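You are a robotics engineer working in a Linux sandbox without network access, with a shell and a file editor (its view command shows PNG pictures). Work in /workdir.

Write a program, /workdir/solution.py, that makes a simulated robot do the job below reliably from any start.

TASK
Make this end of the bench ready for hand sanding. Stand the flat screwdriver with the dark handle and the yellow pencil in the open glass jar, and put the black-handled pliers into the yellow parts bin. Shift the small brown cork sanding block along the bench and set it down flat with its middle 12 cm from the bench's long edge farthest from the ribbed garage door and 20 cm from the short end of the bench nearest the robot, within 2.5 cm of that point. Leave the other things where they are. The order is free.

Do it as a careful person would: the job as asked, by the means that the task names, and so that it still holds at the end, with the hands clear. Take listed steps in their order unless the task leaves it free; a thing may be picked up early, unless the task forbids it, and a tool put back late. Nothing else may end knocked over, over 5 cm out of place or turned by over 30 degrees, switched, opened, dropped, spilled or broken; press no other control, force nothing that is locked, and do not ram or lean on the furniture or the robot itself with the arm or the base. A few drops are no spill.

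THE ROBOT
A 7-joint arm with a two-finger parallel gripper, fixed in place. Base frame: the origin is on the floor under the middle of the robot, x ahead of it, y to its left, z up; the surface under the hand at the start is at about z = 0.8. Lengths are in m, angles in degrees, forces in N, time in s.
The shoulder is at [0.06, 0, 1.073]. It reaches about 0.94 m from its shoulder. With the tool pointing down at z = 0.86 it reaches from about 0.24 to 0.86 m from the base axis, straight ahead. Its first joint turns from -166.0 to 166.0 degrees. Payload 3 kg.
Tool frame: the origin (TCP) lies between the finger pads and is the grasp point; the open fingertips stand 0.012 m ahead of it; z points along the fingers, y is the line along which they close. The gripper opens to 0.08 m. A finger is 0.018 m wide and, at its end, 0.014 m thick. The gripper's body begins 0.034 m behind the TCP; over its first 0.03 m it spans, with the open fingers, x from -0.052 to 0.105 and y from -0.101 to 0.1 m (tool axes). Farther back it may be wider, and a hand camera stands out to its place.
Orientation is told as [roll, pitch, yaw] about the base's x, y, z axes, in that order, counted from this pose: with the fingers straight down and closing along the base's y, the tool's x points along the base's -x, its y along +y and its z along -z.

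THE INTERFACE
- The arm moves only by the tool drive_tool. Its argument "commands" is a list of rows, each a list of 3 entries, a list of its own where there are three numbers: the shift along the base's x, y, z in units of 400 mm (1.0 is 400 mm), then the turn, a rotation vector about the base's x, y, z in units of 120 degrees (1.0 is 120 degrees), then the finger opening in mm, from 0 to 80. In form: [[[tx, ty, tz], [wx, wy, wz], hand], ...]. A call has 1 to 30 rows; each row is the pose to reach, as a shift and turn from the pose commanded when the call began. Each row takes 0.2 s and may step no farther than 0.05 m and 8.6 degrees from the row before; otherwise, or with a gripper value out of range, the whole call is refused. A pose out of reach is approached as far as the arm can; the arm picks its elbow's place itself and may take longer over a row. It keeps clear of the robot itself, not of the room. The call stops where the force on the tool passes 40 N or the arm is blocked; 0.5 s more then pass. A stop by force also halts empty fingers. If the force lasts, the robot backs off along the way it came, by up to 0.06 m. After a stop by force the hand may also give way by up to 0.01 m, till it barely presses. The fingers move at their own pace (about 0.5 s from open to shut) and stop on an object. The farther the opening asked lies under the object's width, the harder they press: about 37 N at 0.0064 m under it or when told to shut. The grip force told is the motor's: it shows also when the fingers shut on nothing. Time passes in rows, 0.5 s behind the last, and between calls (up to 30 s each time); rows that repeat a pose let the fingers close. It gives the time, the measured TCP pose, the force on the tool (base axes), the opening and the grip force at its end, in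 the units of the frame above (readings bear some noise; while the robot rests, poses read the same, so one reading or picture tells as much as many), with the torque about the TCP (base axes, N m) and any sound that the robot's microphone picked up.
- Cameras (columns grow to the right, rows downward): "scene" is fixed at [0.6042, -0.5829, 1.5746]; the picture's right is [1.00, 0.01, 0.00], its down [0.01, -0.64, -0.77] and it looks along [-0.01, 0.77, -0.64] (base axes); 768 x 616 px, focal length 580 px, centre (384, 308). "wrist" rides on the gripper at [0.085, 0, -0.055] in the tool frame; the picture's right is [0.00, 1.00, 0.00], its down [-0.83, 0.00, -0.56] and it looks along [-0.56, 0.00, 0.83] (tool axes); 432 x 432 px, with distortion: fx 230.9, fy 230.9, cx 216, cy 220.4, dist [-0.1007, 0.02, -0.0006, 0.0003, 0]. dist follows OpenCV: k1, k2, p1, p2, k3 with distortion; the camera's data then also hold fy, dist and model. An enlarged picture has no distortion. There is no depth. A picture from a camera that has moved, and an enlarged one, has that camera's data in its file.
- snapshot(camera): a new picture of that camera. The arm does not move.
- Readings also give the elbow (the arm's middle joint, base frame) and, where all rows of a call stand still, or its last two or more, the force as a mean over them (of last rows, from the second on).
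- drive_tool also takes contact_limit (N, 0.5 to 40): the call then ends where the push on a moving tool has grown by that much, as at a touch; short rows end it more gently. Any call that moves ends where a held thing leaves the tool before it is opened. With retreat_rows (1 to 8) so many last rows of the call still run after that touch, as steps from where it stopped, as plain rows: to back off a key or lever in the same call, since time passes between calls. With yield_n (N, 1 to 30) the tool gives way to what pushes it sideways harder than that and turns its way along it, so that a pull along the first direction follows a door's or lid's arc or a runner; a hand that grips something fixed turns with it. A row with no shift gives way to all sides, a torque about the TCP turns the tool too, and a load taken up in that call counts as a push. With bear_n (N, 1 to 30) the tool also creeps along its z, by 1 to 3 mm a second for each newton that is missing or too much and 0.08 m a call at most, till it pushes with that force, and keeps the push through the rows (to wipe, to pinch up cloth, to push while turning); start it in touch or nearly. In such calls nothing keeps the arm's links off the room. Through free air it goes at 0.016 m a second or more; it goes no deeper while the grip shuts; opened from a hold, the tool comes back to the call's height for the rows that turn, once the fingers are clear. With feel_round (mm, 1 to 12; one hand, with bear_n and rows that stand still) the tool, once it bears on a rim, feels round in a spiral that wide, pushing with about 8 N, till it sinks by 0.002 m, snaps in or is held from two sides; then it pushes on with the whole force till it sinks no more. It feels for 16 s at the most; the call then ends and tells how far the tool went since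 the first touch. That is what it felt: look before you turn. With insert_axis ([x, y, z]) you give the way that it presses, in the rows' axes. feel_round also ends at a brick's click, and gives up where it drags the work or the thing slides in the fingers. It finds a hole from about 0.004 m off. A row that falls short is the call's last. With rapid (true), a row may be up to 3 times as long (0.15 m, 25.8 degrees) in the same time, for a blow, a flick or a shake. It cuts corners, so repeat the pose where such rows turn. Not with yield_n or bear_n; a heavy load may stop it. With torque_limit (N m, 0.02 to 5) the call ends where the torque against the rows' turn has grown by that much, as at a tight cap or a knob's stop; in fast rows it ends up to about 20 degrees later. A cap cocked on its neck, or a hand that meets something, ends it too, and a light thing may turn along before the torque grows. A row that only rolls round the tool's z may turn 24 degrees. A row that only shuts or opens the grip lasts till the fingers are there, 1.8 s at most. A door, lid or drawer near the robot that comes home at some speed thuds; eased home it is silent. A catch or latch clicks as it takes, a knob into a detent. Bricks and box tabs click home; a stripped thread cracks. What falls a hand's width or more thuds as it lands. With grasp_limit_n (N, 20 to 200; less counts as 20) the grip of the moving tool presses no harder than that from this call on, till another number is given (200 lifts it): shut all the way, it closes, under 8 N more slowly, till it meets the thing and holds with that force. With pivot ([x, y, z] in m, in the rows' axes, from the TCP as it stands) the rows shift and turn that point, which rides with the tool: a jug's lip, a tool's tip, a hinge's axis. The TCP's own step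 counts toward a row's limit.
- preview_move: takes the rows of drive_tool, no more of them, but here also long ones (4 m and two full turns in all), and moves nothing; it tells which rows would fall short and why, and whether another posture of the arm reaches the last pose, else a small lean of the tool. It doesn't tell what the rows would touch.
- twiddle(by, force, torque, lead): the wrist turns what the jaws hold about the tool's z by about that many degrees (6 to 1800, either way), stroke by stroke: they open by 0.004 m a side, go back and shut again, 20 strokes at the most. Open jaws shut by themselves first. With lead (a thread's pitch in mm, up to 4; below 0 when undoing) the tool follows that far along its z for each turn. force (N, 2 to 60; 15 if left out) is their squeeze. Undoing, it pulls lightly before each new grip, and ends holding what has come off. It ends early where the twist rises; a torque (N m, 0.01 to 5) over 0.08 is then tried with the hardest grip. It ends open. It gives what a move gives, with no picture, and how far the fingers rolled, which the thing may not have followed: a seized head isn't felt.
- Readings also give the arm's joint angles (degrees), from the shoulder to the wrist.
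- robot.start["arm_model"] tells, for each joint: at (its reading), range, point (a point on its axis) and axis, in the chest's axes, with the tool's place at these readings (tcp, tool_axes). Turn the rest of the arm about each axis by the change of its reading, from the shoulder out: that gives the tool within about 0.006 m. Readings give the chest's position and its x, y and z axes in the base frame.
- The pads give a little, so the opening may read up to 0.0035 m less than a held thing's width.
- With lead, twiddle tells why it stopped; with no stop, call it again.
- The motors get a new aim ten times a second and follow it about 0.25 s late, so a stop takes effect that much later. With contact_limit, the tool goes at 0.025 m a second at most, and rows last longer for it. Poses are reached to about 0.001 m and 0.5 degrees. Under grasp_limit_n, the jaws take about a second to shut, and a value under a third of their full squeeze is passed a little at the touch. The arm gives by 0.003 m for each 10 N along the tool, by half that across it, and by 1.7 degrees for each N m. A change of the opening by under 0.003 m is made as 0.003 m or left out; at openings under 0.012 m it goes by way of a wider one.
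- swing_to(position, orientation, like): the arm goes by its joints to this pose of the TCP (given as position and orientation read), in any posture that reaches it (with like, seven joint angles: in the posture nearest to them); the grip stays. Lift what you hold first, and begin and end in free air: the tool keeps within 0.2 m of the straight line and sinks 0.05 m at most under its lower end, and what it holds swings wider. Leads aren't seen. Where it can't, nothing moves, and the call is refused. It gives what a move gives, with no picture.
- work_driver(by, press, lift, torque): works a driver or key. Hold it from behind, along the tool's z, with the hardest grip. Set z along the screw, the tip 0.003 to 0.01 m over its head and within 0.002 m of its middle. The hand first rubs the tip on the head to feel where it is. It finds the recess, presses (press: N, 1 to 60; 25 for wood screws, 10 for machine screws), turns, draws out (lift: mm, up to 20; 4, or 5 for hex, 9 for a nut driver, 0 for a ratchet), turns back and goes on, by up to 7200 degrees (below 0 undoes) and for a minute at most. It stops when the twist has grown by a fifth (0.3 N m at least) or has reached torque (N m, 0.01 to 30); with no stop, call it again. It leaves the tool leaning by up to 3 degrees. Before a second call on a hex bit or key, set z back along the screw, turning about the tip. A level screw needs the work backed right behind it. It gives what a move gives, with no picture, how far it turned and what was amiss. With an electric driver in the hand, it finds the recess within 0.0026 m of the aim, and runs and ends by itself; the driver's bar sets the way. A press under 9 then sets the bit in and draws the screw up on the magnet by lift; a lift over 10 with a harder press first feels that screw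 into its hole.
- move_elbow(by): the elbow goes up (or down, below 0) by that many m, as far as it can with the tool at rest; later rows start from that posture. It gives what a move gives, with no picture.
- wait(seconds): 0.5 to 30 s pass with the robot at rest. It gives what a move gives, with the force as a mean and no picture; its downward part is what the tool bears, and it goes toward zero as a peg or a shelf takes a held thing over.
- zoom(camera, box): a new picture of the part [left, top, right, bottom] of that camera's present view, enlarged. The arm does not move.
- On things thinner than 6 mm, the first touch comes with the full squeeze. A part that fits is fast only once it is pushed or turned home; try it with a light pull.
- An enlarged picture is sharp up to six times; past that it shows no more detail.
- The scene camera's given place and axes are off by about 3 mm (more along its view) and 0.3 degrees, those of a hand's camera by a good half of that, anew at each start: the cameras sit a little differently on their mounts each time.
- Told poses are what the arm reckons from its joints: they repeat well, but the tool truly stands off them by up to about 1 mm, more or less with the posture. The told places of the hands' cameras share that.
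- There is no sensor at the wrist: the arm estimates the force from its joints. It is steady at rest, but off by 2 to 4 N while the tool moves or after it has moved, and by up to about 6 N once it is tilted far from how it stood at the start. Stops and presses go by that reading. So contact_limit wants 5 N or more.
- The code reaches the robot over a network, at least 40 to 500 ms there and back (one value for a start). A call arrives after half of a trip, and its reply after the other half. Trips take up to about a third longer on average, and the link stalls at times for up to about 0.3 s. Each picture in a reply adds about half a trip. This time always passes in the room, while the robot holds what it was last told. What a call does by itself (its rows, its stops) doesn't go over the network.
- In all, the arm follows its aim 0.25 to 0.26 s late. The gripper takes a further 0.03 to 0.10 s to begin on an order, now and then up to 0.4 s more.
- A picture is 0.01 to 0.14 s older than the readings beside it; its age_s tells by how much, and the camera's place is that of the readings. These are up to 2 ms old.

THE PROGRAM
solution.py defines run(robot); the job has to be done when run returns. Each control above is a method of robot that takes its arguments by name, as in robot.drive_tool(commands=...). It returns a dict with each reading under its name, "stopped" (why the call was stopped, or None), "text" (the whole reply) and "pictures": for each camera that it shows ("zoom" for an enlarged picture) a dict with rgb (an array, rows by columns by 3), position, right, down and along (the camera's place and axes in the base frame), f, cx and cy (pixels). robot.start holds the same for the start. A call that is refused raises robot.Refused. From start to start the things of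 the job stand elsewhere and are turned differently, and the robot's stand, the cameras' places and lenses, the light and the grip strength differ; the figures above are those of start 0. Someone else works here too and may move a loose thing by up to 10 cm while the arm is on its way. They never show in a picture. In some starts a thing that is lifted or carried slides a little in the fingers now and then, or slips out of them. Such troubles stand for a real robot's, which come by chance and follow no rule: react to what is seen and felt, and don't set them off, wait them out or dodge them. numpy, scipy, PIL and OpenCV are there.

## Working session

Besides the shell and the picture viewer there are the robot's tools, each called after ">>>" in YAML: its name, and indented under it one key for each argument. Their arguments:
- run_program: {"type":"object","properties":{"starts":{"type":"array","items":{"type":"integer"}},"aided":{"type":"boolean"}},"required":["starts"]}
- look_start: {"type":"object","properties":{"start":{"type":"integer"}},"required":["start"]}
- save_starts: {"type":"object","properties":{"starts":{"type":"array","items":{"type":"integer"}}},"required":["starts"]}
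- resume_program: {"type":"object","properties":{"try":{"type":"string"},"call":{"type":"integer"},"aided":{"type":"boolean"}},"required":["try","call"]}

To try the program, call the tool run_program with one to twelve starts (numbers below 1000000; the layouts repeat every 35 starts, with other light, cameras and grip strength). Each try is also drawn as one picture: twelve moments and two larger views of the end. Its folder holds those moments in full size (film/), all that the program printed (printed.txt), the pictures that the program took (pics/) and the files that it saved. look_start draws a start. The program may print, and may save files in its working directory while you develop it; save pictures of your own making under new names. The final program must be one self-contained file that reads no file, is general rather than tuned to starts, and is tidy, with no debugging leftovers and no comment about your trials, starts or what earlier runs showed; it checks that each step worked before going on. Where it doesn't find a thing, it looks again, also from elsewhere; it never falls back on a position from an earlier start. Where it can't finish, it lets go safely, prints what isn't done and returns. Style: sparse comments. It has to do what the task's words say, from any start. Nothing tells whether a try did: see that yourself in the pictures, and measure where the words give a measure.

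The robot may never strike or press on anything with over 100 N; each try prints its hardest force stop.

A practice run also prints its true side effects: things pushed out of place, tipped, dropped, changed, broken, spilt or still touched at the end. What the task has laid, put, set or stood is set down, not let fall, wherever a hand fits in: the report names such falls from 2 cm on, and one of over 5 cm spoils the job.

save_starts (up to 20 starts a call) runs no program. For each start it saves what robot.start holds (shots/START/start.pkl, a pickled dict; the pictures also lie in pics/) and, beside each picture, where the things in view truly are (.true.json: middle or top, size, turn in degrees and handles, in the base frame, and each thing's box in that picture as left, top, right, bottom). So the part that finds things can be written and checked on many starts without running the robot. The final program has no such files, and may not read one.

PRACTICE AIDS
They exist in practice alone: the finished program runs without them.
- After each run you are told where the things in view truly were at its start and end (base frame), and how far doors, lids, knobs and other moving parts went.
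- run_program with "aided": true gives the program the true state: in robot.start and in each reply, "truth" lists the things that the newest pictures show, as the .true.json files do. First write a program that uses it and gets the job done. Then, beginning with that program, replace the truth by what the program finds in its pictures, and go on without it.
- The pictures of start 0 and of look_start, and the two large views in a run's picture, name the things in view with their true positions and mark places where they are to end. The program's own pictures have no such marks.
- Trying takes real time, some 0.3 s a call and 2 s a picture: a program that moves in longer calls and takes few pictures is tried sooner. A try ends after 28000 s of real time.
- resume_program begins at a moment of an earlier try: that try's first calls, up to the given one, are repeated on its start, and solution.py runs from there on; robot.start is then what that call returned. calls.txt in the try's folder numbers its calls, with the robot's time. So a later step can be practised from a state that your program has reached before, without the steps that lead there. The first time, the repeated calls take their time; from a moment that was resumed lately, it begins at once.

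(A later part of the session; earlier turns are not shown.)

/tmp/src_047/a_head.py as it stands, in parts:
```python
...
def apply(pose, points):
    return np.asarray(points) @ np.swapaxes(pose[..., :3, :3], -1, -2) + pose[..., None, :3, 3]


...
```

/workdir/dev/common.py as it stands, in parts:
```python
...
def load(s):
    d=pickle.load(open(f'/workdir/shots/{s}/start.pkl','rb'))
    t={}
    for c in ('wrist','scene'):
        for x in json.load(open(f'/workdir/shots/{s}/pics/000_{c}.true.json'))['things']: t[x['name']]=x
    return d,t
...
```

View /workdir/v.png

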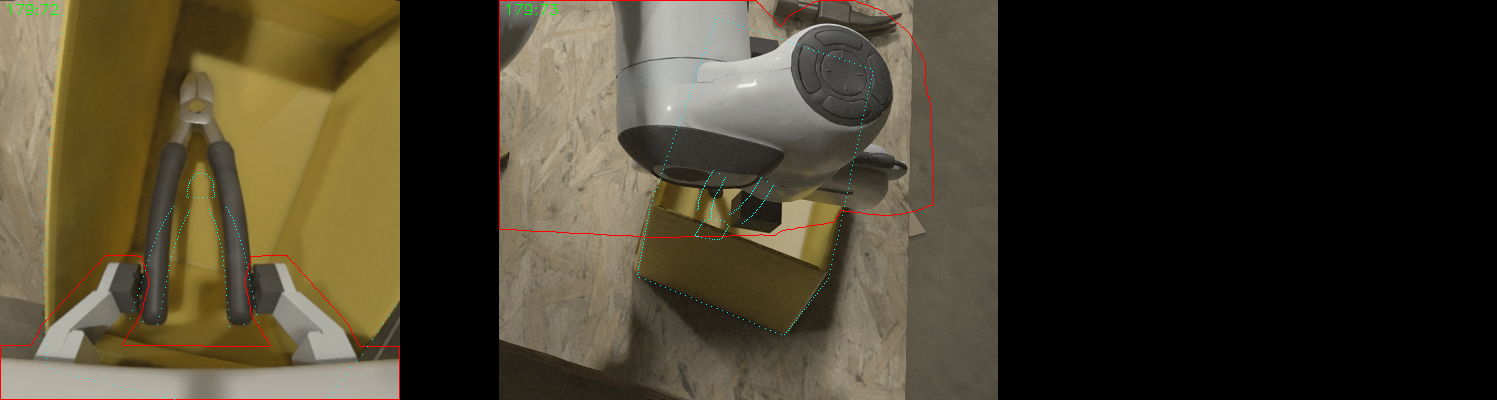

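```bash
cd /workdir/dev; sed -n 1,3p ../runs/056_start179/calls.txt; grep -n "384\.\|387\.\|382\." ../runs/056_start179/calls.txt; cat > t_foot.py <<'E'
from lib import *
import re,sys
for d in sorted(sum([glob.glob(f'/workdir/runs/{r}_start*') for r in sys.argv[1:]],[])):
    r,s=d.split('/')[-1].split('_start')
    try: D=pickle.load(open(d+'/pics.pkl','rb'))
    except Exception as e: continue
    P=[x for x in D['pics'] if x['held'] and x['held'][0]=='pliers' and 'bin' in x['things'] and np.linalg.norm((x['pose']-x['things']['bin'])[:2,3])<.16 and x['pose'][2,3]<.98]
    if not P: continue
    x=P[-1]; t=x['truth']['pliers']; B=np.linalg.inv(x['things']['bin'])
    sl=min(t['tilt'],180-t['tilt']); y=np.radians(t['yaw']); nose=np.array(t['centre'])+.0865*np.array([np.cos(y)*np.cos(np.radians(sl)),np.sin(y)*np.cos(np.radians(sl)),0])
    print(r,s,'z',t['centre'][2],'tilt',t['tilt'],'foot',t['foot_top_z'][0],'nose',apply(B,nose[None])[0,:2].round(3),'hand z',x['pose'][2,3].round(3))
E
python t_foot.py 032 034 035 036 039 040 041 042 044 045 046 054 055 056
```

```text
1 0.1 s snapshot
2 0.5 s snapshot
3 5.3 s drive_tool
162:162 382.6 s drive_tool
163:163 382.8 s snapshot
165:165 384.3 s drive_tool
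166:166 387.0 s drive_tool
032 134 z 0.855 tilt 147 foot 0.801 nose [0.08  0.008] hand z 0.898
032 137 z 0.864 tilt 41 foot 0.801 nose [-0.084 -0.033] hand z 0.915
034 145 z 0.864 tilt 41 foot 0.802 nose [0.063 0.01 ] hand z 0.915
034 149 z 0.889 tilt 75 foot 0.802 nose [-0.057 -0.01 ] hand z 0.955
034 151 z 0.855 tilt 33 foot 0.801 nose [-0.079  0.007] hand z 0.901
034 153 z 0.868 tilt 136 foot 0.802 nose [ 0.089 -0.038] hand z 0.921
034 154 z 0.879 tilt 57 foot 0.802 nose [ 0.06  -0.027] hand z 0.938
034 160 z 0.865 tilt 42 foot 0.802 nose [ 0.054 -0.045] hand z 0.914
034 163 z 0.858 tilt 35 foot 0.801 nose [ 0.082 -0.007] hand z 0.905
034 169 z 0.866 tilt 42 foot 0.802 nose [ 0.054 -0.044] hand z 0.918
034 170 z 0.854 tilt 33 foot 0.801 nose [ 0.078 -0.01 ] hand z 0.898
034 172 z 0.865 tilt 42 foot 0.802 nose [0.085 0.032] hand z 0.915
034 174 z 0.867 tilt 43 foot 0.802 nose [0.061 0.033] hand z 0.917
035 146 z 0.871 tilt 47 foot 0.802 nose [ 0.081 -0.002] hand z 0.926
036 140 z 0.883 tilt 63 foot 0.802 nose [ 0.073 -0.044] hand z 0.948
036 147 z 0.865 tilt 139 foot 0.801 nose [ 0.086 -0.016] hand z 0.915
036 155 z 0.864 tilt 40 foot 0.802 nose [ 0.06  -0.028] hand z 0.914
039 155 z 0.863 tilt 40 foot 0.802 nose [ 0.061 -0.032] hand z 0.915
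040 150 z 0.872 tilt 49 foot 0.802 nose [-0.082 -0.032] hand z 0.928
041 159 z 0.859 tilt 144 foot 0.801 nose [0.082 0.007] hand z 0.906
042 102 z 0.865 tilt 139 foot 0.802 nose [0.074 0.046] hand z 0.915
042 135 z 0.888 tilt 71 foot 0.802 nose [-0.048  0.005] hand z 0.961
042 137 z 0.87 tilt 133 foot 0.8 nose [-0.062  0.015] hand z 0.923
042 147 z 0.869 tilt 135 foot 0.802 nose [ 0.068 -0.015] hand z 0.923
042 170 z 0.855 tilt 147 foot 0.801 nose [0.082 0.006] hand z 0.9
044 141 z 0.887 tilt 109 foot 0.803 nose [0.053 0.046] hand z 0.955
045 146 z 0.871 tilt 47 foot 0.802 nose [ 0.081 -0.003] hand z 0.925
046 134 z 0.855 tilt 33 foot 0.801 nose [ 0.077 -0.009] hand z 0.899
054 179 z 0.863 tilt 40 foot 0.801 nose [0.064 0.032] hand z 0.917
055 179 z 0.859 tilt 144 foot 0.801 nose [0.078 0.008] hand z 0.906
056 179 z 0.863 tilt 40 foot 0.802 nose [0.062 0.037] hand z 0.916
```

```bash
cd /workdir && ls && wc -l src/*.py && cat final.sh build.sh && ls runs | tail -20
```

```text
build.sh
dev
final.sh
pics
runs
shots
solution.py
src
start0
v.png
v1.png
v_fail.png
v_s.png
   99 src/a_head.py
  181 src/b_arm.py
  135 src/c_shapes.py
  439 src/d_plan.py
  153 src/e_view.py
  155 src/f_bench.py
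  288 src/g_things.py
  535 src/h_job.py
 1985 total
#!/bin/bash
cd /workdir; python - <<'PY'
import glob,ast
s='\n\n\n'.join(open(f).read().strip('\n') for f in sorted(glob.glob('src/[a-y]_*.py')))+'\n'
ast.parse(s); open('solution.py','w').write(s)
PY
#!/bin/bash
cd /workdir; cat src/[a-y]_*.py dev/spy.py > solution.py; python -m pyflakes solution.py 2>/dev/null; python -c "import ast;ast.parse(open('solution.py').read())"
047_start185
047_start186
048_start179
049_start179
050_start179
051_start179
052_start103
052_start108
052_start113
052_start121
052_start135
052_start145
052_start151
052_start154
052_start169
052_start179
053_start179
054_start179
055_start179
056_start179
```

```bash
cd /workdir && cat src/h_job.py
```

```text
# ---------------------------------------------------------------- the job

class Eyes:
    def __init__(self, robot, arm):
        self.robot, self.arm = robot, arm
        self.cameras = {"scene": Camera(1.0), "wrist": Camera(0.6)}
        self.scene = self.snapshot("scene")

    def view(self, camera, picture):
        """A picture with the robot itself blanked out."""
        view, arm = View(picture, self.cameras[camera]), self.arm
        solids = [apply(arm.pose, part) for part in fingers(arm.opening) + [PALM]]
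        if camera == "scene":
            solids += arm.kinematics.solids(arm.joints) + [apply(arm.pose, part) for part in FITTINGS]
        view.hide(solids)
        return view

    def snapshot(self, camera):
        return self.view(camera, self.robot.snapshot(camera=camera)["pictures"][camera])

    def zoom(self, points, radius):
        """An enlarged scene picture of everything within the radius of the points."""
        pixels = self.scene.project(np.reshape(points, (-1, 1, 3)) + np.vstack([radius * circle(12), 0.16 * UP]))
        low, high = (np.nan_to_num(bound(pixels, (0, 1))).clip(0, self.scene.size) for bound in (np.min, np.max))
        size = self.scene.size * np.clip(((high - low) / self.scene.size).max(), 0.2, 1)
        low = np.clip((low + high - size) / 2, 0, self.scene.size - size)
        reply = self.robot.zoom(camera="scene", box=[int(value) for value in (*low, *(low + size))])
        return self.view("scene", reply["pictures"]["zoom"])

    def look(self, points, radius=0.24):
        return [self.snapshot("wrist"), self.zoom(points, radius)]


class Load:
    """A thing in the hand: where it lay, how it was taken, how it is held now and at what slope it stops sagging."""

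    def __init__(self, name, origin, tool, width):
        self.name, self.origin, self.width = name, origin, width
        hold = np.linalg.inv(origin) @ tool
        self.taken = self.hold = aligned(hold) if name in TOOLS else hold
        self.hang = 0.0

    def pose(self, tool):
        return tool @ np.linalg.inv(self.hold)

    def level(self):
        """The hold once the thing lies on the bench again."""
        return shift(pads_of(self.hold)[0] - pads_of(self.taken)[0]) @ self.taken

    def sag(self):
        return tilt_of(self.hold) - tilt_of(self.taken)

    def twist(self, opening):
        """The angle by which the pliers have rolled between the pads, told by how far the fingers have closed in."""
        narrowing = (self.name == "pliers") * (self.width - opening)
        return np.arccos(1 - narrowing / 0.041) if narrowing > 0.001 else 0.0

    def is_loose(self, opening):
        return self.twist(opening) > 0 or pads_of(self.hold)[2] > pads_of(self.taken)[2] + 0.005

    def touch_down(self, tool):
        """Take an early touch to mean that the nose of the pliers hangs lower than was seen."""
        lever, height = PLIERS.reach - pads_of(self.hold)[0], pads_of(tool)[2] - BENCH_Z
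        if self.name == "pliers" and max(0.12, height - 0.02) < lever:
            self.hold = swung(self.hold, np.arcsin(min(1, height / lever)) + np.arcsin(self.pose(tool)[2, 0]))

    def points(self):
        """The loaded hand in the tool frame, with room for the pliers' heavy head to swing down."""
        swing = (self.name == "pliers") * (PLIERS.reach + abs(pads_of(self.hold)[0]) - 0.035)
        return np.vstack([loaded_hand(self.name, self.hold), swing * circle(24)[:, [0, 2, 1]]])


def displacement(a, b):
    ends = [(-0.07, 0, 0), (0.07, 0, 0)]
    return np.linalg.norm(apply(a, ends) - apply(b, ends), axis=1).max()


class Job:
    def __init__(self, robot):
        self.setbacks = (Trouble, robot.Refused)
        self.arm = Arm(robot)
        self.eyes = Eyes(robot, self.arm)
        self.planner = Planner(self.arm.kinematics)
        self.things = self.planner.things
        self.goal = None
        self.load = None
        self.done = set()
        self.first_seen = {}
        self.fallen = {}
        self.fresh_grips = []
        self.tours = 0

    # -- moving

    def move(self, poses, **options):
        stopped = self.arm.follow(poses, **options)
        if self.load and stopped:
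            self.arm.set_grip(0)
        if self.load and self.arm.opening < 0.0025:
            load, self.load = self.load, None
            self.fallen[load.name] = (load.pose(self.arm.pose)[:2, 3], self.tours)
            raise Slip(f"the {load.name} slipped out of the fingers")
        return stopped

    def route(self, goal):
        points = self.load.points() if self.load else hand_points(0.08)
        return self.planner.route(self.arm.aim, self.arm.joints, goal, points)

    def column(self, pose, start, end):
        return self.arm.kinematics.raised(pose, span(start, end, 0.02))

    def rise(self):
        foot = self.arm.aim
        height = self.route(foot)[0][0, 2, 3] - foot[2, 3]
        if height > 0.002:
            way = self.column(foot, 0, height)
            self.move(way[1:2], step=0.007)
            self.move(way[2:])

    def travel(self, goal):
        """Go up, and across to above the goal."""
        self.rise()
        path, joints = self.route(goal)
        stopped = self.move(path)
        if stopped == FELL_SHORT:
            self.move([shift(z=0.06) @ self.arm.aim])
            stopped = self.arm.swing(shift(z=0.06) @ path[-1], joints)
            if stopped is None or stopped == FELL_SHORT:
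                stopped = self.move(path[-1:])
        if stopped:
            self.planner.failures.append(goal)
            raise Trouble(f"the hand did not get to its place: {stopped}")
        self.arm.lift_elbow(joints)

    def descend(self, goal, height=0.0, contact_limit=8):
        """Go down to a height over the goal, unless something is in the way."""
        start = max(self.arm.aim[2, 3] - goal[2, 3], height)
        options = {"contact_limit": contact_limit} if contact_limit else {}
        return self.move(self.column(goal, start, height), **options)

    def lower(self, way, touches=3):
        """Go down to a way and feel along it; gives how far from its end the hand has stopped."""
        stopped = self.descend(way[0])
        curved = len(way) > 2 and apart(self.arm.pose, way[0])[0] < 0.03
        for touch in range(touches if curved else not stopped):
            passed = np.argmin(apart(self.arm.pose, way[:-1])[0])
            touched = self.move(way[passed + 1:], step=0.002, contact_limit=6 + 1.5 * touch)
            if not touched or apart(self.arm.pose, way[-1])[0] < 0.015:
                break
        return apart(self.arm.pose, way[-1])[0]

    # -- looking

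    def tour(self, bench):
        """Pictures of this end of the bench from four places; each tour has places of its own."""
        wobble = 0.05 * circle(5)[2 * self.tours % 5] * (self.tours > 0)
        spots = apply(bench, np.array([(0.17, 0.2, 0), (0.17, -0.18, 0), (0.5, -0.18, 0), (0.5, 0.2, 0)]) + wobble)
        bearings = self.arm.kinematics.bearing(spots)
        way = 1 if self.arm.kinematics.bearing(self.arm.pose[:3, 3]) < bearings.mean() else -1
        spots = spots[np.argsort(way * bearings)]
        rolls = np.radians([-50, 10, 70, 130])[::(-1) ** self.tours]
        self.tours += 1
        views = []
        for k, (spot, roll) in enumerate(zip(spots, rolls)):
            self.hover_over(spot, roll)
            views += self.eyes.look(spots[(k + 2) % 4], 0.26)
        return views

    def hover_over(self, spot, roll):
        pose = self.planner.viewpoint(spot, roll)
        if pose is None:
            return
        if self.arm.is_wound_up():
            self.arm.unwind(pose)
        with contextlib.suppress(Trouble):
            self.travel(pose)

    def find_door(self, views, bench):
        """The side of the bench on which the garage door is; looks down past both long edges until that is plain."""
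        looks = [(0.25, 0), (0.4, 1.6), (0.15, -0.8)]
        while not (side := door_side(views, bench)):
            if not looks:
                raise Trouble("could not make out the garage door")
            along, roll = looks.pop(0)
            for spot in apply(bench, [(along, -0.38, 0), (along, 0.38, 0)]):
                self.hover_over(spot, roll)
                views = views + [self.eyes.snapshot("wrist")]
        return side

    def measure_bench(self):
        views = [self.eyes.scene, self.eyes.snapshot("wrist")]
        bench = find_bench(views)
        for _ in range(3):
            views = views[:2] + views[2:][-8:] + self.tour(bench)
            before, bench = bench, find_bench(views)
            if apart(before, bench)[0] < 0.1:
                break
        side = self.find_door(views, bench)
        calibrate(views, bench)
        self.planner.bench = bench = fit_bench(views, bench)
        self.goal = apply(bench, [(GOAL_FROM_END, -side * (BENCH_WIDTH / 2 - GOAL_FROM_EDGE), 0)])[0]
        return views

    def survey(self):
        """Find everything that stands or lies on this end of the bench."""
        views = self.measure_bench() if self.goal is None else self.tour(self.planner.bench)
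        grid = Grid(self.planner.bench, (0, 0.9), (-BENCH_WIDTH / 2, BENCH_WIDTH / 2), 0.002)
        bare = bare_bench(views, grid)
        learn_colours(views, grid, bare)
        for name in PARTS:
            if name in TOOLS and name in self.done:
                continue
            finder = Finder(name, views, self.things)
            finds = [finder.search(self.planner.bench)]
            if name in self.things:
                finds.append(finder.fit(self.things[name]))
            if name in self.fallen:
                spot = np.linalg.inv(self.planner.bench) @ flat(*self.fallen[name][0])
                finds.append(finder.search(self.planner.bench, spot[:2, 3], 0.2))
            finds = [(pose, likeness) for pose, likeness in finds if pose is not None
                     and likeness > self.convincing(name, pose) and not self.is_lookalike(name, pose, likeness)]
            if finds:
                self.record(finder, max(finds, key=lambda found: found[1])[0])
                self.first_seen.setdefault(name, (views, self.things[name]))
            elif name in HELD_WIDTHS:
                self.things.pop(name, None)
        self.planner.mark_clutter(grid, bare)

    def record(self, finder, pose):
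        self.things[finder.name] = pose
        if finder.name == "pliers":
            self.planner.spread = finder.spread(pose)

    def convincing(self, name, pose):
        """The likeness that a find needs; less, tour by tour, where the thing fell, as it may lean on something."""
        if name not in self.fallen:
            return CONVINCING[name]
        spot, tours = self.fallen[name]
        near = np.linalg.norm(pose[:2, 3] - spot) < 0.2
        return CONVINCING[name] * np.clip(0.6 ** (near * (self.tours - tours - 1)), 0.4, 1)

    def is_lookalike(self, name, pose, likeness):
        """Whether the spot looked much the same when the thing was first found somewhere else."""
        views, first = self.first_seen.get(name, (None, pose))
        return apart(first, pose)[0] > 0.2 and Finder(name, views, {}).likeness(pose) > 0.45 * likeness

    def refresh(self, views, needed=None):
        """Bring the things near the hand up to date; gives how far the farthest has moved."""
        moved = 0.0
        for name, known in list(self.things.items()):
            if name != needed and apart(known, self.arm.pose)[0] > 0.45:
                continue
            finder = Finder(name, [view for view in views if view.overlooks(known)], self.things)
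            before, sight, enough = finder.likeness(known), finder.in_sight(known), self.convincing(name, known)
            if sight < 0.3 or (name != needed and before > enough * min(sight, 1)):
                continue
            pose, likeness = finder.track(self.planner.bench, known)
            distance = displacement(pose, known)
            if likeness > max(enough, before + 0.05 + 5 * min(distance, 0.02)):
                self.record(finder, pose)
                moved = max(moved, distance)
            elif name == needed and sight > 0.6 and max(likeness, before) < 0.6 * enough:
                raise Trouble(f"lost sight of the {name}")
        return moved

    def recheck_hold(self, views):
        """See whether the held thing has turned or slid; gives by how much."""
        load = self.load
        before, sag, hang = load.pose(self.arm.pose), load.sag(), load.hang
        load.hold = Finder(load.name, views, {}).in_hand(self.arm.pose, load.hold, load.twist(self.arm.opening))
        after = load.pose(self.arm.pose)
        slope = max(0.0, np.arcsin(-after[2, 0]))
        load.hang = slope if load.sag() > sag + PIVOT else min(hang, slope)
        return max(displacement(before, after), 0.1 * (hang - load.hang))

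    def nose_gap(self):
        """How high the nose of the held pliers is over the bin's floor."""
        nose = self.load.pose(self.arm.pose) @ shift(PLIERS.reach)
        return max(0.0, nose[2, 3] - BENCH_Z - BIN_FLOOR - 0.003)

    def is_caught(self, views):
        """Whether the held tool has been swung aside, as by a rim, instead of reaching down into its container."""
        self.recheck_hold(views)
        if self.load.name == "pliers":
            return self.nose_gap() > 0.025
        finder, pose = Finder(self.load.name, views, {}), self.load.pose(self.arm.pose)
        return finder.in_sight(pose) > 0.3 and finder.score(pose[None], 2)[0] < 0.05

    def evidence_inside(self, name, views):
        """How plainly the views show a tool in its container; 1 is just enough."""
        container = self.things[CONTAINERS[name]]
        if CONTAINERS[name] == "bin":
            return Finder("bin", views, self.things).dark_share(container) / SEEN_INSIDE[name]
        pose, plainness = Finder(name, views, {}).in_jar(container)
        if plainness > SEEN_INSIDE[name]:
            self.planner.standing[name] = np.linalg.inv(container) @ pose
        return plainness / SEEN_INSIDE[name]

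    def confirm(self, name):
        """Look for a tool in its container, from other places if need be."""
        views = []
        for roll, needed in ((None, 1.5), (0, 1.2), (1.6, 1.0)):
            spot = self.things[CONTAINERS[name]][:3, 3]
            if roll is not None:
                self.hover_over(spot, roll)
            views += self.eyes.look(spot + 0.05 * UP, 0.16)
            self.refresh(views[-2:])
            if self.evidence_inside(name, views) > needed:
                return
        raise Trouble(f"cannot see the {name} in the {CONTAINERS[name]}")

    # -- handling

    def take(self, name, choose):
        """Pick a thing up; choose gives a hold and places for it, and is asked again whenever things have moved."""
        self.arm.grip = OPEN_TO_TAKE[name]
        for _ in range(4):
            hold, places = choose()
            self.travel(self.things[name] @ hold)
            if self.approach(name, hold):
                break
        else:
            raise Stuck(f"could not get the fingers round the {name}")
        self.arm.set_grip(0)
        if not HELD_WIDTHS[name][0] < self.arm.opening < HELD_WIDTHS[name][1]:
            self.let_go(OPEN_TO_TAKE[name])
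            self.planner.failures.append(self.things[name] @ hold)
            raise Stuck(f"the fingers did not close on the {name}")
        load = self.load = Load(name, self.things.pop(name), self.arm.pose, self.arm.opening)
        self.fallen.pop(name, None)
        self.planner.standing.pop(name, None)
        if name == "pliers" and pads_of(load.hold)[0] < 0.03:
            self.planner.spread = 0.0
        inside = self.planner.inward(name, load.origin, self.arm.aim)
        if inside is not None:
            self.move([shift(z=LOW_LIFT) @ self.arm.aim], step=0.007)
            self.move([inside], step=0.005, contact_limit=10)
        self.rise()
        if name == "block" and self.arm.opening < BLOCK_WIDTH + 0.001:
            load.taken = load.hold = aligned(load.hold)
        self.recheck_hold(self.eyes.look(self.arm.pose[:3, 3] - 0.1 * UP, 0.2))
        if places is None and self.fresh_grips.count(name) < 2 and load.is_loose(self.arm.opening):
            self.fresh_grips.append(name)
            raise Trouble(f"the {name} slid in the fingers, which calls for a fresh grip")
        return places

    def approach(self, name, hold):
        """Go down to a hold in stages, looking before and after each; False if the plan no longer fits."""
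        def disturbed():
            return self.refresh(self.eyes.look(self.things[name][:3, 3]), name) > 0.008

        if disturbed():
            return False
        goal, slack = self.things[name] @ hold, 0.005 * (name in ("pencil", "pliers"))
        blocked = self.descend(goal, 0.06)
        if not blocked:
            if disturbed():
                return False
            goal = self.things[name] @ hold
            blocked = self.lower(shift(z=[0.012, -slack]) @ goal) > slack + 0.004
        if blocked:
            if not disturbed():
                self.planner.failures.append(goal)
            return False
        if slack:
            self.move([shift(z=max(0.0008, goal[2, 3] - 0.002 - self.arm.pose[2, 3])) @ self.arm.pose])
        return not disturbed()

    def drag(self, name):
        """Draw a thing that the fingers cannot get hold of out into the open, bearing lightly on it."""
        hold, pull = self.planner.dragging(name)
        goal = self.things[name] @ hold
        self.arm.grip = 0
        self.travel(goal)
        if self.refresh(self.eyes.look(goal[:3, 3])) < 0.008 and self.lower(shift(z=[0.015, -0.004]) @ goal) < 0.036:
            pressed = shift(z=-0.002) @ self.arm.pose
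            self.move([pressed])
            self.move([shift(*pull) @ pressed], step=0.004, contact_limit=20)
        self.rise()

    def let_go(self, opening):
        self.load = None
        self.arm.set_grip(opening)
        self.rise()

    def bring(self, plan, needed=None):
        """Bring the held thing above the way that plan gives, until a fresh look finds little changed.

        plan is told whether it is asked for the first time, for then a look is sure to follow."""
        change = np.inf
        for looks_left in (3, 2, 1, 0):
            way = plan(np.isinf(change))
            self.travel(way[0])
            if change < 0.012 or not looks_left:
                break
            views = self.eyes.look([np.r_[way[0, :2, 3], BENCH_Z], self.arm.pose[:3, 3] - 0.1 * UP], 0.2)
            change = max(self.refresh(views, needed), self.recheck_hold(views))
            if change < 0.003:
                break
        return way

    def lay(self, places, cost):
        """Set the held thing down on the bench, at the best of the places."""
        load = self.load
        for _ in range(2):
            way = self.bring(lambda _: self.planner.laying(load.name, load.level(), load.sag(), places, cost))
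            if self.lower(way, 8 if abs(load.sag()) > PIVOT else 3) < 0.035:
                break
            self.planner.failures.append(way[0])
            load.touch_down(self.arm.pose)
        else:
            raise Trouble(f"something is in the way of setting the {load.name} down")
        self.things[load.name] = place = way[-2] @ np.linalg.inv(load.level())
        self.let_go(OPEN_TO_TAKE[load.name])
        self.refresh(self.eyes.look(place[:3, 3]), load.name)

    def leave_in_bin(self):
        """Let go of the pliers while their nose bears on the floor; the hand tips, as the rim may hold it up."""
        load = self.load
        self.move([shift(z=-self.nose_gap()) @ self.arm.pose], step=0.002, contact_limit=6)
        share, tip = span(0.1, 1, 0.1), 0.08 + min(0.05, self.nose_gap() / 0.12)
        poses = shift(z=-0.005 * share) @ load.pose(self.arm.pose) @ swung(load.hold, -tip * share)
        self.arm.open_on_the_way(poses, OPEN_TO_LEAVE["pliers"])

    def put_in(self):
        """Stand the held tool on the floor of its container and let go."""
        load, container = self.load, CONTAINERS[self.load.name]

        def plan(first):
            cost, way = self.planner.putting(load.name, load.hold, load.hang, may_sag=first)
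            if np.isinf(cost):
                raise Trouble(f"found no way into the {container} with this hold")
            return way

        for slack in (0.02, 0.03, 0.04):
            way = self.bring(plan, container)
            if container == "bin":
                over_rim = apply(way[0], hand_points(0.08))[:, 2].min() - BENCH_Z - BIN_HEIGHT
                self.descend(way[0], max(0.025, 0.02 - over_rim), contact_limit=None)
            left = self.lower(way)
            views = self.eyes.look(self.things[container][:3, 3])
            steady, caught = self.refresh(views, container) < 0.025, self.is_caught(views)
            if steady and left < slack and not caught:
                break
            if steady:
                self.planner.failures.append(way[0])
            if caught:
                raise Trouble(f"the {load.name} caught on the rim of the {container}")
        else:
            raise Trouble(f"the {load.name} did not go down into the {container}")
        if container == "jar":
            self.planner.standing[load.name] = np.linalg.inv(self.things["jar"]) @ load.pose(self.arm.pose)
        else:
            self.leave_in_bin()
        self.let_go(OPEN_TO_LEAVE[load.name])

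    def put_aside(self):
        """Set whatever is still in the hand down on the bench, and bring the hand clear."""
        with contextlib.suppress(*self.setbacks):
            if self.load:
                self.lay(*self.planner.free_places(self.load.name, [self.load.origin[:3, 3], self.goal]))
        with contextlib.suppress(*self.setbacks):
            if self.load:
                back = self.load.origin @ self.load.taken
                self.travel(back)
                self.lower(shift(z=[0.02, -0.005]) @ back)
                self.let_go(OPEN_TO_TAKE[self.load.name])
        with contextlib.suppress(*self.setbacks):
            self.rise()

    def stow(self, name):
        for may_move in (True, True, False):
            places = self.take(name, lambda: self.planner.for_tool(name, self.goal, may_move))
            if places is None:
                break
            self.lay(*places)
        self.put_in()
        self.confirm(name)

    def shift_block(self):
        self.refresh(self.eyes.look(self.things["block"][:3, 3]), "block")
        for tolerance in (0.01, 0.012, 0.015, 0.02):
            off = np.linalg.norm((self.things["block"][:3, 3] - self.goal)[:2])
            if off < tolerance and "block" not in self.fallen:
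                return
            self.lay(*self.take("block", lambda: self.planner.for_block(self.goal)))
        raise Trouble("the block is not at its place")

    def attempt(self, name):
        for thing in [CONTAINERS.get(name, name)] + ["sander"] * (self.tours < 3):
            if thing not in self.things:
                raise Trouble(f"cannot find the {thing}")
        if name == "block":
            self.shift_block()
        elif name in self.things:
            self.done.discard("block")
            self.stow(name)
        else:
            self.confirm(name)

    def run(self):
        tries = dict.fromkeys(["pencil", "pliers", "screwdriver", "block"], 0)
        stuck, stale = dict.fromkeys(tries, 0), True
        while steps := [name for name in tries if name not in self.done and tries[name] < 8]:
            if "pencil" in steps and "screwdriver" in steps:
                steps.remove("screwdriver")  # its handle would bar the way into the jar
            name = min(steps, key=lambda name: tries[name] // 2 + 2.5 * (name == "block"))
            self.planner.margin = 0.011 if tries[name] < 2 else 0.005
            try:
                if self.load:
                    raise Trouble("the hand is not free")
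                if stale:
                    self.survey()
                    stale = False
                if stuck[name] >= 2 and name in self.things:
                    stuck[name] = 0
                    self.drag(name)
                    self.survey()
                self.attempt(name)
                self.done.add(name)
            except self.setbacks as trouble:
                print(f"{name}: {trouble}")
                tries[name] += 0.5 if isinstance(trouble, Slip) else 1
                stuck[name] = stuck[name] + 1 if isinstance(trouble, Stuck) else 0
                self.put_aside()
                stale = True
        for name in tries:
            if name not in self.done:
                print(f"Not done: the {name}.")


def run(robot):
    Job(robot).run()
```

```bash
cd /workdir && cat src/a_head.py src/b_arm.py
```

```text
"""Tidy the end of the bench: pencil and screwdriver into the jar, pliers into the bin, cork block to its place."""
import contextlib
import functools

import cv2
import numpy as np
from scipy import ndimage, optimize, spatial
from scipy.spatial.transform import Rotation

UP = np.array([0.0, 0.0, 1.0])
TOOL_DOWN = np.diag([-1.0, 1.0, -1.0])

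BENCH_Z = 0.8
BENCH_WIDTH = 0.84
GOAL_FROM_END, GOAL_FROM_EDGE = 0.20, 0.12
JAR_HEIGHT, JAR_FLOOR, JAR_MOUTH, JAR_RADIUS = 0.158, 0.007, 0.041, 0.048
BIN_LENGTH, BIN_WIDTH, BIN_HEIGHT, BIN_LIP, BIN_FLOOR = 0.235, 0.15, 0.125, 0.07, 0.003
BLOCK_LENGTH, BLOCK_WIDTH, BLOCK_HEIGHT = 0.11, 0.062, 0.03


class Trouble(Exception):
    """A step did not work out; the job may try it again."""


class Slip(Trouble):
    """A thing has left the fingers."""


class Stuck(Trouble):
    """The fingers cannot get hold of a thing where it lies."""


# ---------------------------------------------------------------- geometry

def turn(axis, angle):
    """Rigid transforms for turns about the x, y or z axis."""
    angle = np.asarray(angle, float)
    i, j = {"x": (1, 2), "y": (2, 0), "z": (0, 1)}[axis]
    out = np.tile(np.eye(4), angle.shape + (1, 1))
    out[..., i, i] = out[..., j, j] = np.cos(angle)
    out[..., j, i], out[..., i, j] = np.sin(angle), -np.sin(angle)
    return out


def shift(x=0.0, y=0.0, z=0.0):
    offset = np.stack(np.broadcast_arrays(x, y, z), -1)
    out = np.tile(np.eye(4), offset.shape[:-1] + (1, 1))
    out[..., :3, 3] = offset
    return out


def frame(rotation, position):
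    out = np.eye(4)
    out[:3, :3], out[:3, 3] = rotation, position
    return out


def flat(x, y, heading=0.0):
    """Frame on the bench top."""
    return shift(x, y, BENCH_Z) @ turn("z", heading)


def heading(pose):
    return np.arctan2(pose[..., 1, 0], pose[..., 0, 0])


def apply(pose, points):
    return np.asarray(points) @ np.swapaxes(pose[..., :3, :3], -1, -2) + pose[..., None, :3, 3]


def unit(v):
    return v / np.maximum(np.linalg.norm(v, axis=-1, keepdims=True), 1e-9)


def rotvec(a, b):
    """Rotation vector, in base axes, that turns pose a into pose b."""
    return Rotation.from_matrix(b[..., :3, :3] @ np.swapaxes(a[..., :3, :3], -1, -2)).as_rotvec()


def apart(a, b):
    return np.linalg.norm(b[..., :3, 3] - a[..., :3, 3], axis=-1), np.linalg.norm(rotvec(a, b), axis=-1)


def blend(a, b, t):
    return frame(Rotation.from_rotvec(t * rotvec(a, b)).as_matrix() @ a[:3, :3], (1 - t) * a[:3, 3] + t * b[:3, 3])


def combos(*values):
    return [v.ravel() for v in np.meshgrid(*values, indexing="ij")]


def span(low, high, step):
    return np.linspace(low, high, int(np.ceil(abs(high - low) / step - 1e-6)) + 1)


def circle(count):
    angle = np.arange(count) * 2 * np.pi / count
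    return np.c_[np.cos(angle), np.sin(angle), np.zeros(count)]


# ---------------------------------------------------------------- arm

FELL_SHORT = "the arm fell short"
WRIST_BEHIND_TOOL, WRIST_OFF_AXIS = 0.21, 0.088
EASY_STRETCH, FULL_STRETCH = 0.7, 0.711


class Kinematics:
    def __init__(self, start):
        model = start["arm_model"]
        chest = frame(np.array(start["chest axes"]).T, start["chest position"])
        self.points = apply(chest, model["point"])
        self.axes = unit(np.array(model["axis"]) @ chest[:3, :3].T)
        self.tool = chest @ frame(Rotation.from_matrix(np.array(model["tool_axes"]).T).as_matrix(), model["tcp"])
        self.at = np.radians(model["at"])
        self.low, self.high = np.radians(model["range"]).T
        self.low[3] = np.radians(44)  # the elbow stays short of full stretch
        self.shoulder = self.points[1]

    def forward(self, q):
        """Tool poses, joint points and joint axes for rows of joint angles."""
        pose = np.tile(np.eye(4), (len(q), 1, 1))
        points, axes = [], []
        for point, axis, angle in zip(self.points, self.axes, (q - self.at).T):
            points.append(pose[:, :3, :3] @ point + pose[:, :3, 3])
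            axes.append(pose[:, :3, :3] @ axis)
            step = np.tile(np.eye(4), (len(q), 1, 1))
            step[:, :3, :3] = Rotation.from_rotvec(angle[:, None] * axis).as_matrix()
            step[:, :3, 3] = point - step[:, :3, :3] @ point
            pose = pose @ step
        return pose @ self.tool, np.stack(points, 1), np.stack(axes, 1)

    def bearing(self, points):
        return np.arctan2(points[..., 1] - self.shoulder[1], points[..., 0] - self.shoulder[0])

    def stretch(self, poses):
        """The least distance from shoulder to wrist that each pose takes."""
        offset = self.shoulder - poses[..., :3, 3] + WRIST_BEHIND_TOOL * poses[..., :3, 2]
        along = (offset * poses[..., :3, 2]).sum(-1)
        return np.hypot(along, np.linalg.norm(np.cross(offset, poses[..., :3, 2]), axis=-1) - WRIST_OFF_AXIS)

    def raised(self, poses, heights):
        """The poses higher up, and drawn in where that would overstretch the arm."""
        limit = np.maximum(self.stretch(poses), EASY_STRETCH)
        poses = shift(z=heights) @ poses
        inward = unit((self.shoulder - poses[..., :3, 3]) * [1, 1, 0])
        for _ in range(3):
            poses[..., :3, 3] += inward * np.maximum(0, self.stretch(poses) - limit)[..., None]
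        return poses

    def solve(self, poses, seed=None):
        """Elbow-up joint angles for the poses, and how awkward each is (infinite when out of reach)."""
        if seed is None:
            bearing = self.bearing(poses[:, :3, 3] - 0.2 * poses[:, :3, 2])
            r = poses[:, :3, :3] @ TOOL_DOWN
            yaw = np.arctan2(r[:, 1, 0] - r[:, 0, 1], r[:, 0, 0] + r[:, 1, 1])
            middle = (self.low[6] + self.high[6]) / 2
            q = np.tile(np.radians([0.0, 10, 0, 105, 0, 65, 0]), (len(poses), 1))
            q[:, 0], q[:, 6] = bearing, (bearing - yaw - middle + np.pi) % (2 * np.pi) - np.pi + middle
        else:
            q = np.array(np.broadcast_to(seed, (len(poses), 7)))
        for step in range(36):
            tool, points, axes = self.forward(q)
            error = np.c_[poses[:, :3, 3] - tool[:, :3, 3], 0.3 * rotvec(tool, poses)]
            jacobian = np.concatenate([np.cross(axes, tool[:, None, :3, 3] - points), 0.3 * axes], 2)
            ease = -q * np.array([0, 0, 0.5, 0, 0.08, 0, 0]) * (step < 26)
            error -= np.einsum("nji,nj->ni", jacobian, ease)
            normal = np.swapaxes(jacobian, 1, 2) @ jacobian + 1e-4 * np.eye(6)
            move = ease + (jacobian @ np.linalg.solve(normal, error[..., None]))[..., 0]
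            q = np.clip(q + move / np.maximum(1, np.abs(move).max(1, keepdims=True) / 0.3), self.low, self.high)
        distance, angle = apart(self.forward(q)[0], poses)
        room = np.degrees(np.minimum(q - self.low, self.high - q))
        cost = (np.maximum(0, 1 - room / [25, 25, 25, 14, 25, 60, 35]) ** 2 @ [1, 1, 1, 1, 1, 3, 2]
                + 0.2 * q[:, 4] ** 2 + 0.2 * q[:, 2] ** 2)
        reached = (distance < 0.001) & (angle < 0.01) & (np.delete(room, 3, 1).min(1) > 6)
        return q, np.where(reached, cost, np.inf)

    def solids(self, q):
        """Convex hulls round the links, for blanking them out of pictures."""
        tool, points, _ = (a[0] for a in self.forward(q[None]))
        ball = np.vstack([circle(8), circle(8)[:, [0, 2, 1]], circle(8)[:, [2, 0, 1]]])
        knots = [points[1] - 0.33 * UP, points[1], points[3], points[5], points[6], tool[:3, 3] - 0.14 * tool[:3, 2]]
        radii = (0.11, 0.115, 0.115, 0.1, 0.07, 0.055)
        return [np.vstack([knots[k] + radii[k] * ball, knots[k + 1] + radii[k + 1] * ball]) for k in range(5)]

    def links(self, q):
        """Points on the underside of the wrist and forearm."""
        _, points, axes = self.forward(q)
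        elbow, wrist, side = points[:, 3], points[:, 5], axes[:, 5]
        balls = [(wrist + k * side, 0.058) for k in (-0.075, 0, 0.075)]
        balls += [(wrist + t * (elbow - wrist) + k * side, 0.05) for t in (0.25, 0.5, 0.8) for k in (-0.06, 0.06)]
        shell = np.vstack([circle(10), circle(8) * 0.7 - UP * 0.71, -UP])
        return np.concatenate([centre[:, None] + radius * shell for centre, radius in balls], 1)


class Arm:
    def __init__(self, robot):
        self.robot = robot
        self.kinematics = Kinematics(robot.start)
        self.grip = 0.08
        self.read(robot.start)

    def read(self, reply, aim=None):
        orientation = Rotation.from_euler("xyz", reply["orientation"], degrees=True).as_matrix()
        self.pose = frame(orientation @ TOOL_DOWN, reply["position"])
        self.joints = np.radians(reply["joint angles"])
        self.opening = reply["opening"]
        self.aim = self.pose
        if aim is not None and not reply["stopped"] and self.is_at(aim):
            self.aim = aim
        return reply["stopped"]

    def is_at(self, pose):
        distance, angle = apart(self.pose, pose)
        return distance < 0.005 and angle < 0.035

    def rows(self, poses):
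        return [[((p[:3, 3] - self.aim[:3, 3]) / 0.4).tolist(), (np.degrees(rotvec(self.aim, p)) / 120).tolist(),
                 float(np.clip(self.grip * 1000, 0, 80))] for p in poses]

    def follow(self, poses, step=0.035, **options):
        """Drive through the poses; gives the reason if the arm stopped early."""
        path, last = [], self.aim
        for pose in poses:
            distance, angle = apart(last, pose)
            count = int(max(distance / step, angle / np.radians(7))) + 1
            path += [blend(last, pose, (k + 1) / count) for k in range(count)]
            last = pose
        while path:
            part = path[:30]
            part = part[:next((k for k, p in enumerate(part) if apart(self.aim, p)[1] > 2.9), 30)]
            path = path[len(part):]
            stopped = self.read(self.robot.drive_tool(commands=self.rows(part), **options), part[-1])
            if stopped:
                return stopped
            if not self.is_at(part[-1]):
                self.read(self.robot.wait(seconds=0.5), part[-1])
                if not self.is_at(part[-1]):
                    return FELL_SHORT
        return None

    def set_grip(self, opening):
        self.grip = opening
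        self.follow([self.aim] * 4)

    def open_on_the_way(self, poses, opening):
        """Drive through a few close poses, opening the fingers half way."""
        rows = self.rows(poses[:len(poses) // 2])
        self.grip = opening
        self.read(self.robot.drive_tool(commands=rows + self.rows(poses[len(poses) // 2:])))

    def lift_elbow(self, joints):
        """Bring the elbow back up if it has sunk well under where it is in the given posture."""
        planned, now = self.kinematics.forward(np.array([joints, self.joints]))[1][:, 3, 2]
        if now < planned - 0.04:
            self.read(self.robot.move_elbow(by=float(planned - now)), self.aim)

    def swing(self, pose, joints):
        angles = Rotation.from_matrix(pose[:3, :3] @ TOOL_DOWN).as_euler("xyz", degrees=True)
        try:
            reply = self.robot.swing_to(position=pose[:3, 3].tolist(), orientation=angles.tolist(),
                                        like=np.degrees(joints).tolist())
        except self.robot.Refused as refusal:
            return str(refusal)
        return self.read(reply, pose) or (None if self.is_at(pose) else FELL_SHORT)

    def is_wound_up(self):
        """Whether the hand is high and the elbow far back and to one side, where the robot's own body may trap it."""
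        return self.pose[2, 3] > BENCH_Z + 0.3 and self.joints[1] < -0.6 and abs(self.joints[2]) > 0.6

    def unwind(self, pose):
        """Swing to a pose in the usual posture; if there is no way, first open the elbow, then stand the arm up."""
        goal = self.kinematics.solve(pose[None])[0][0]
        for elbow, lean in ((50, 1), (25, 0)):
            if self.swing(pose, goal) is None:
                return
            q = self.joints * [1, lean, 1, 1, 1, 1, 1]
            q[3] = np.radians(elbow)
            self.swing(self.kinematics.forward(q[None])[0][0], q)
        self.swing(pose, goal)
```

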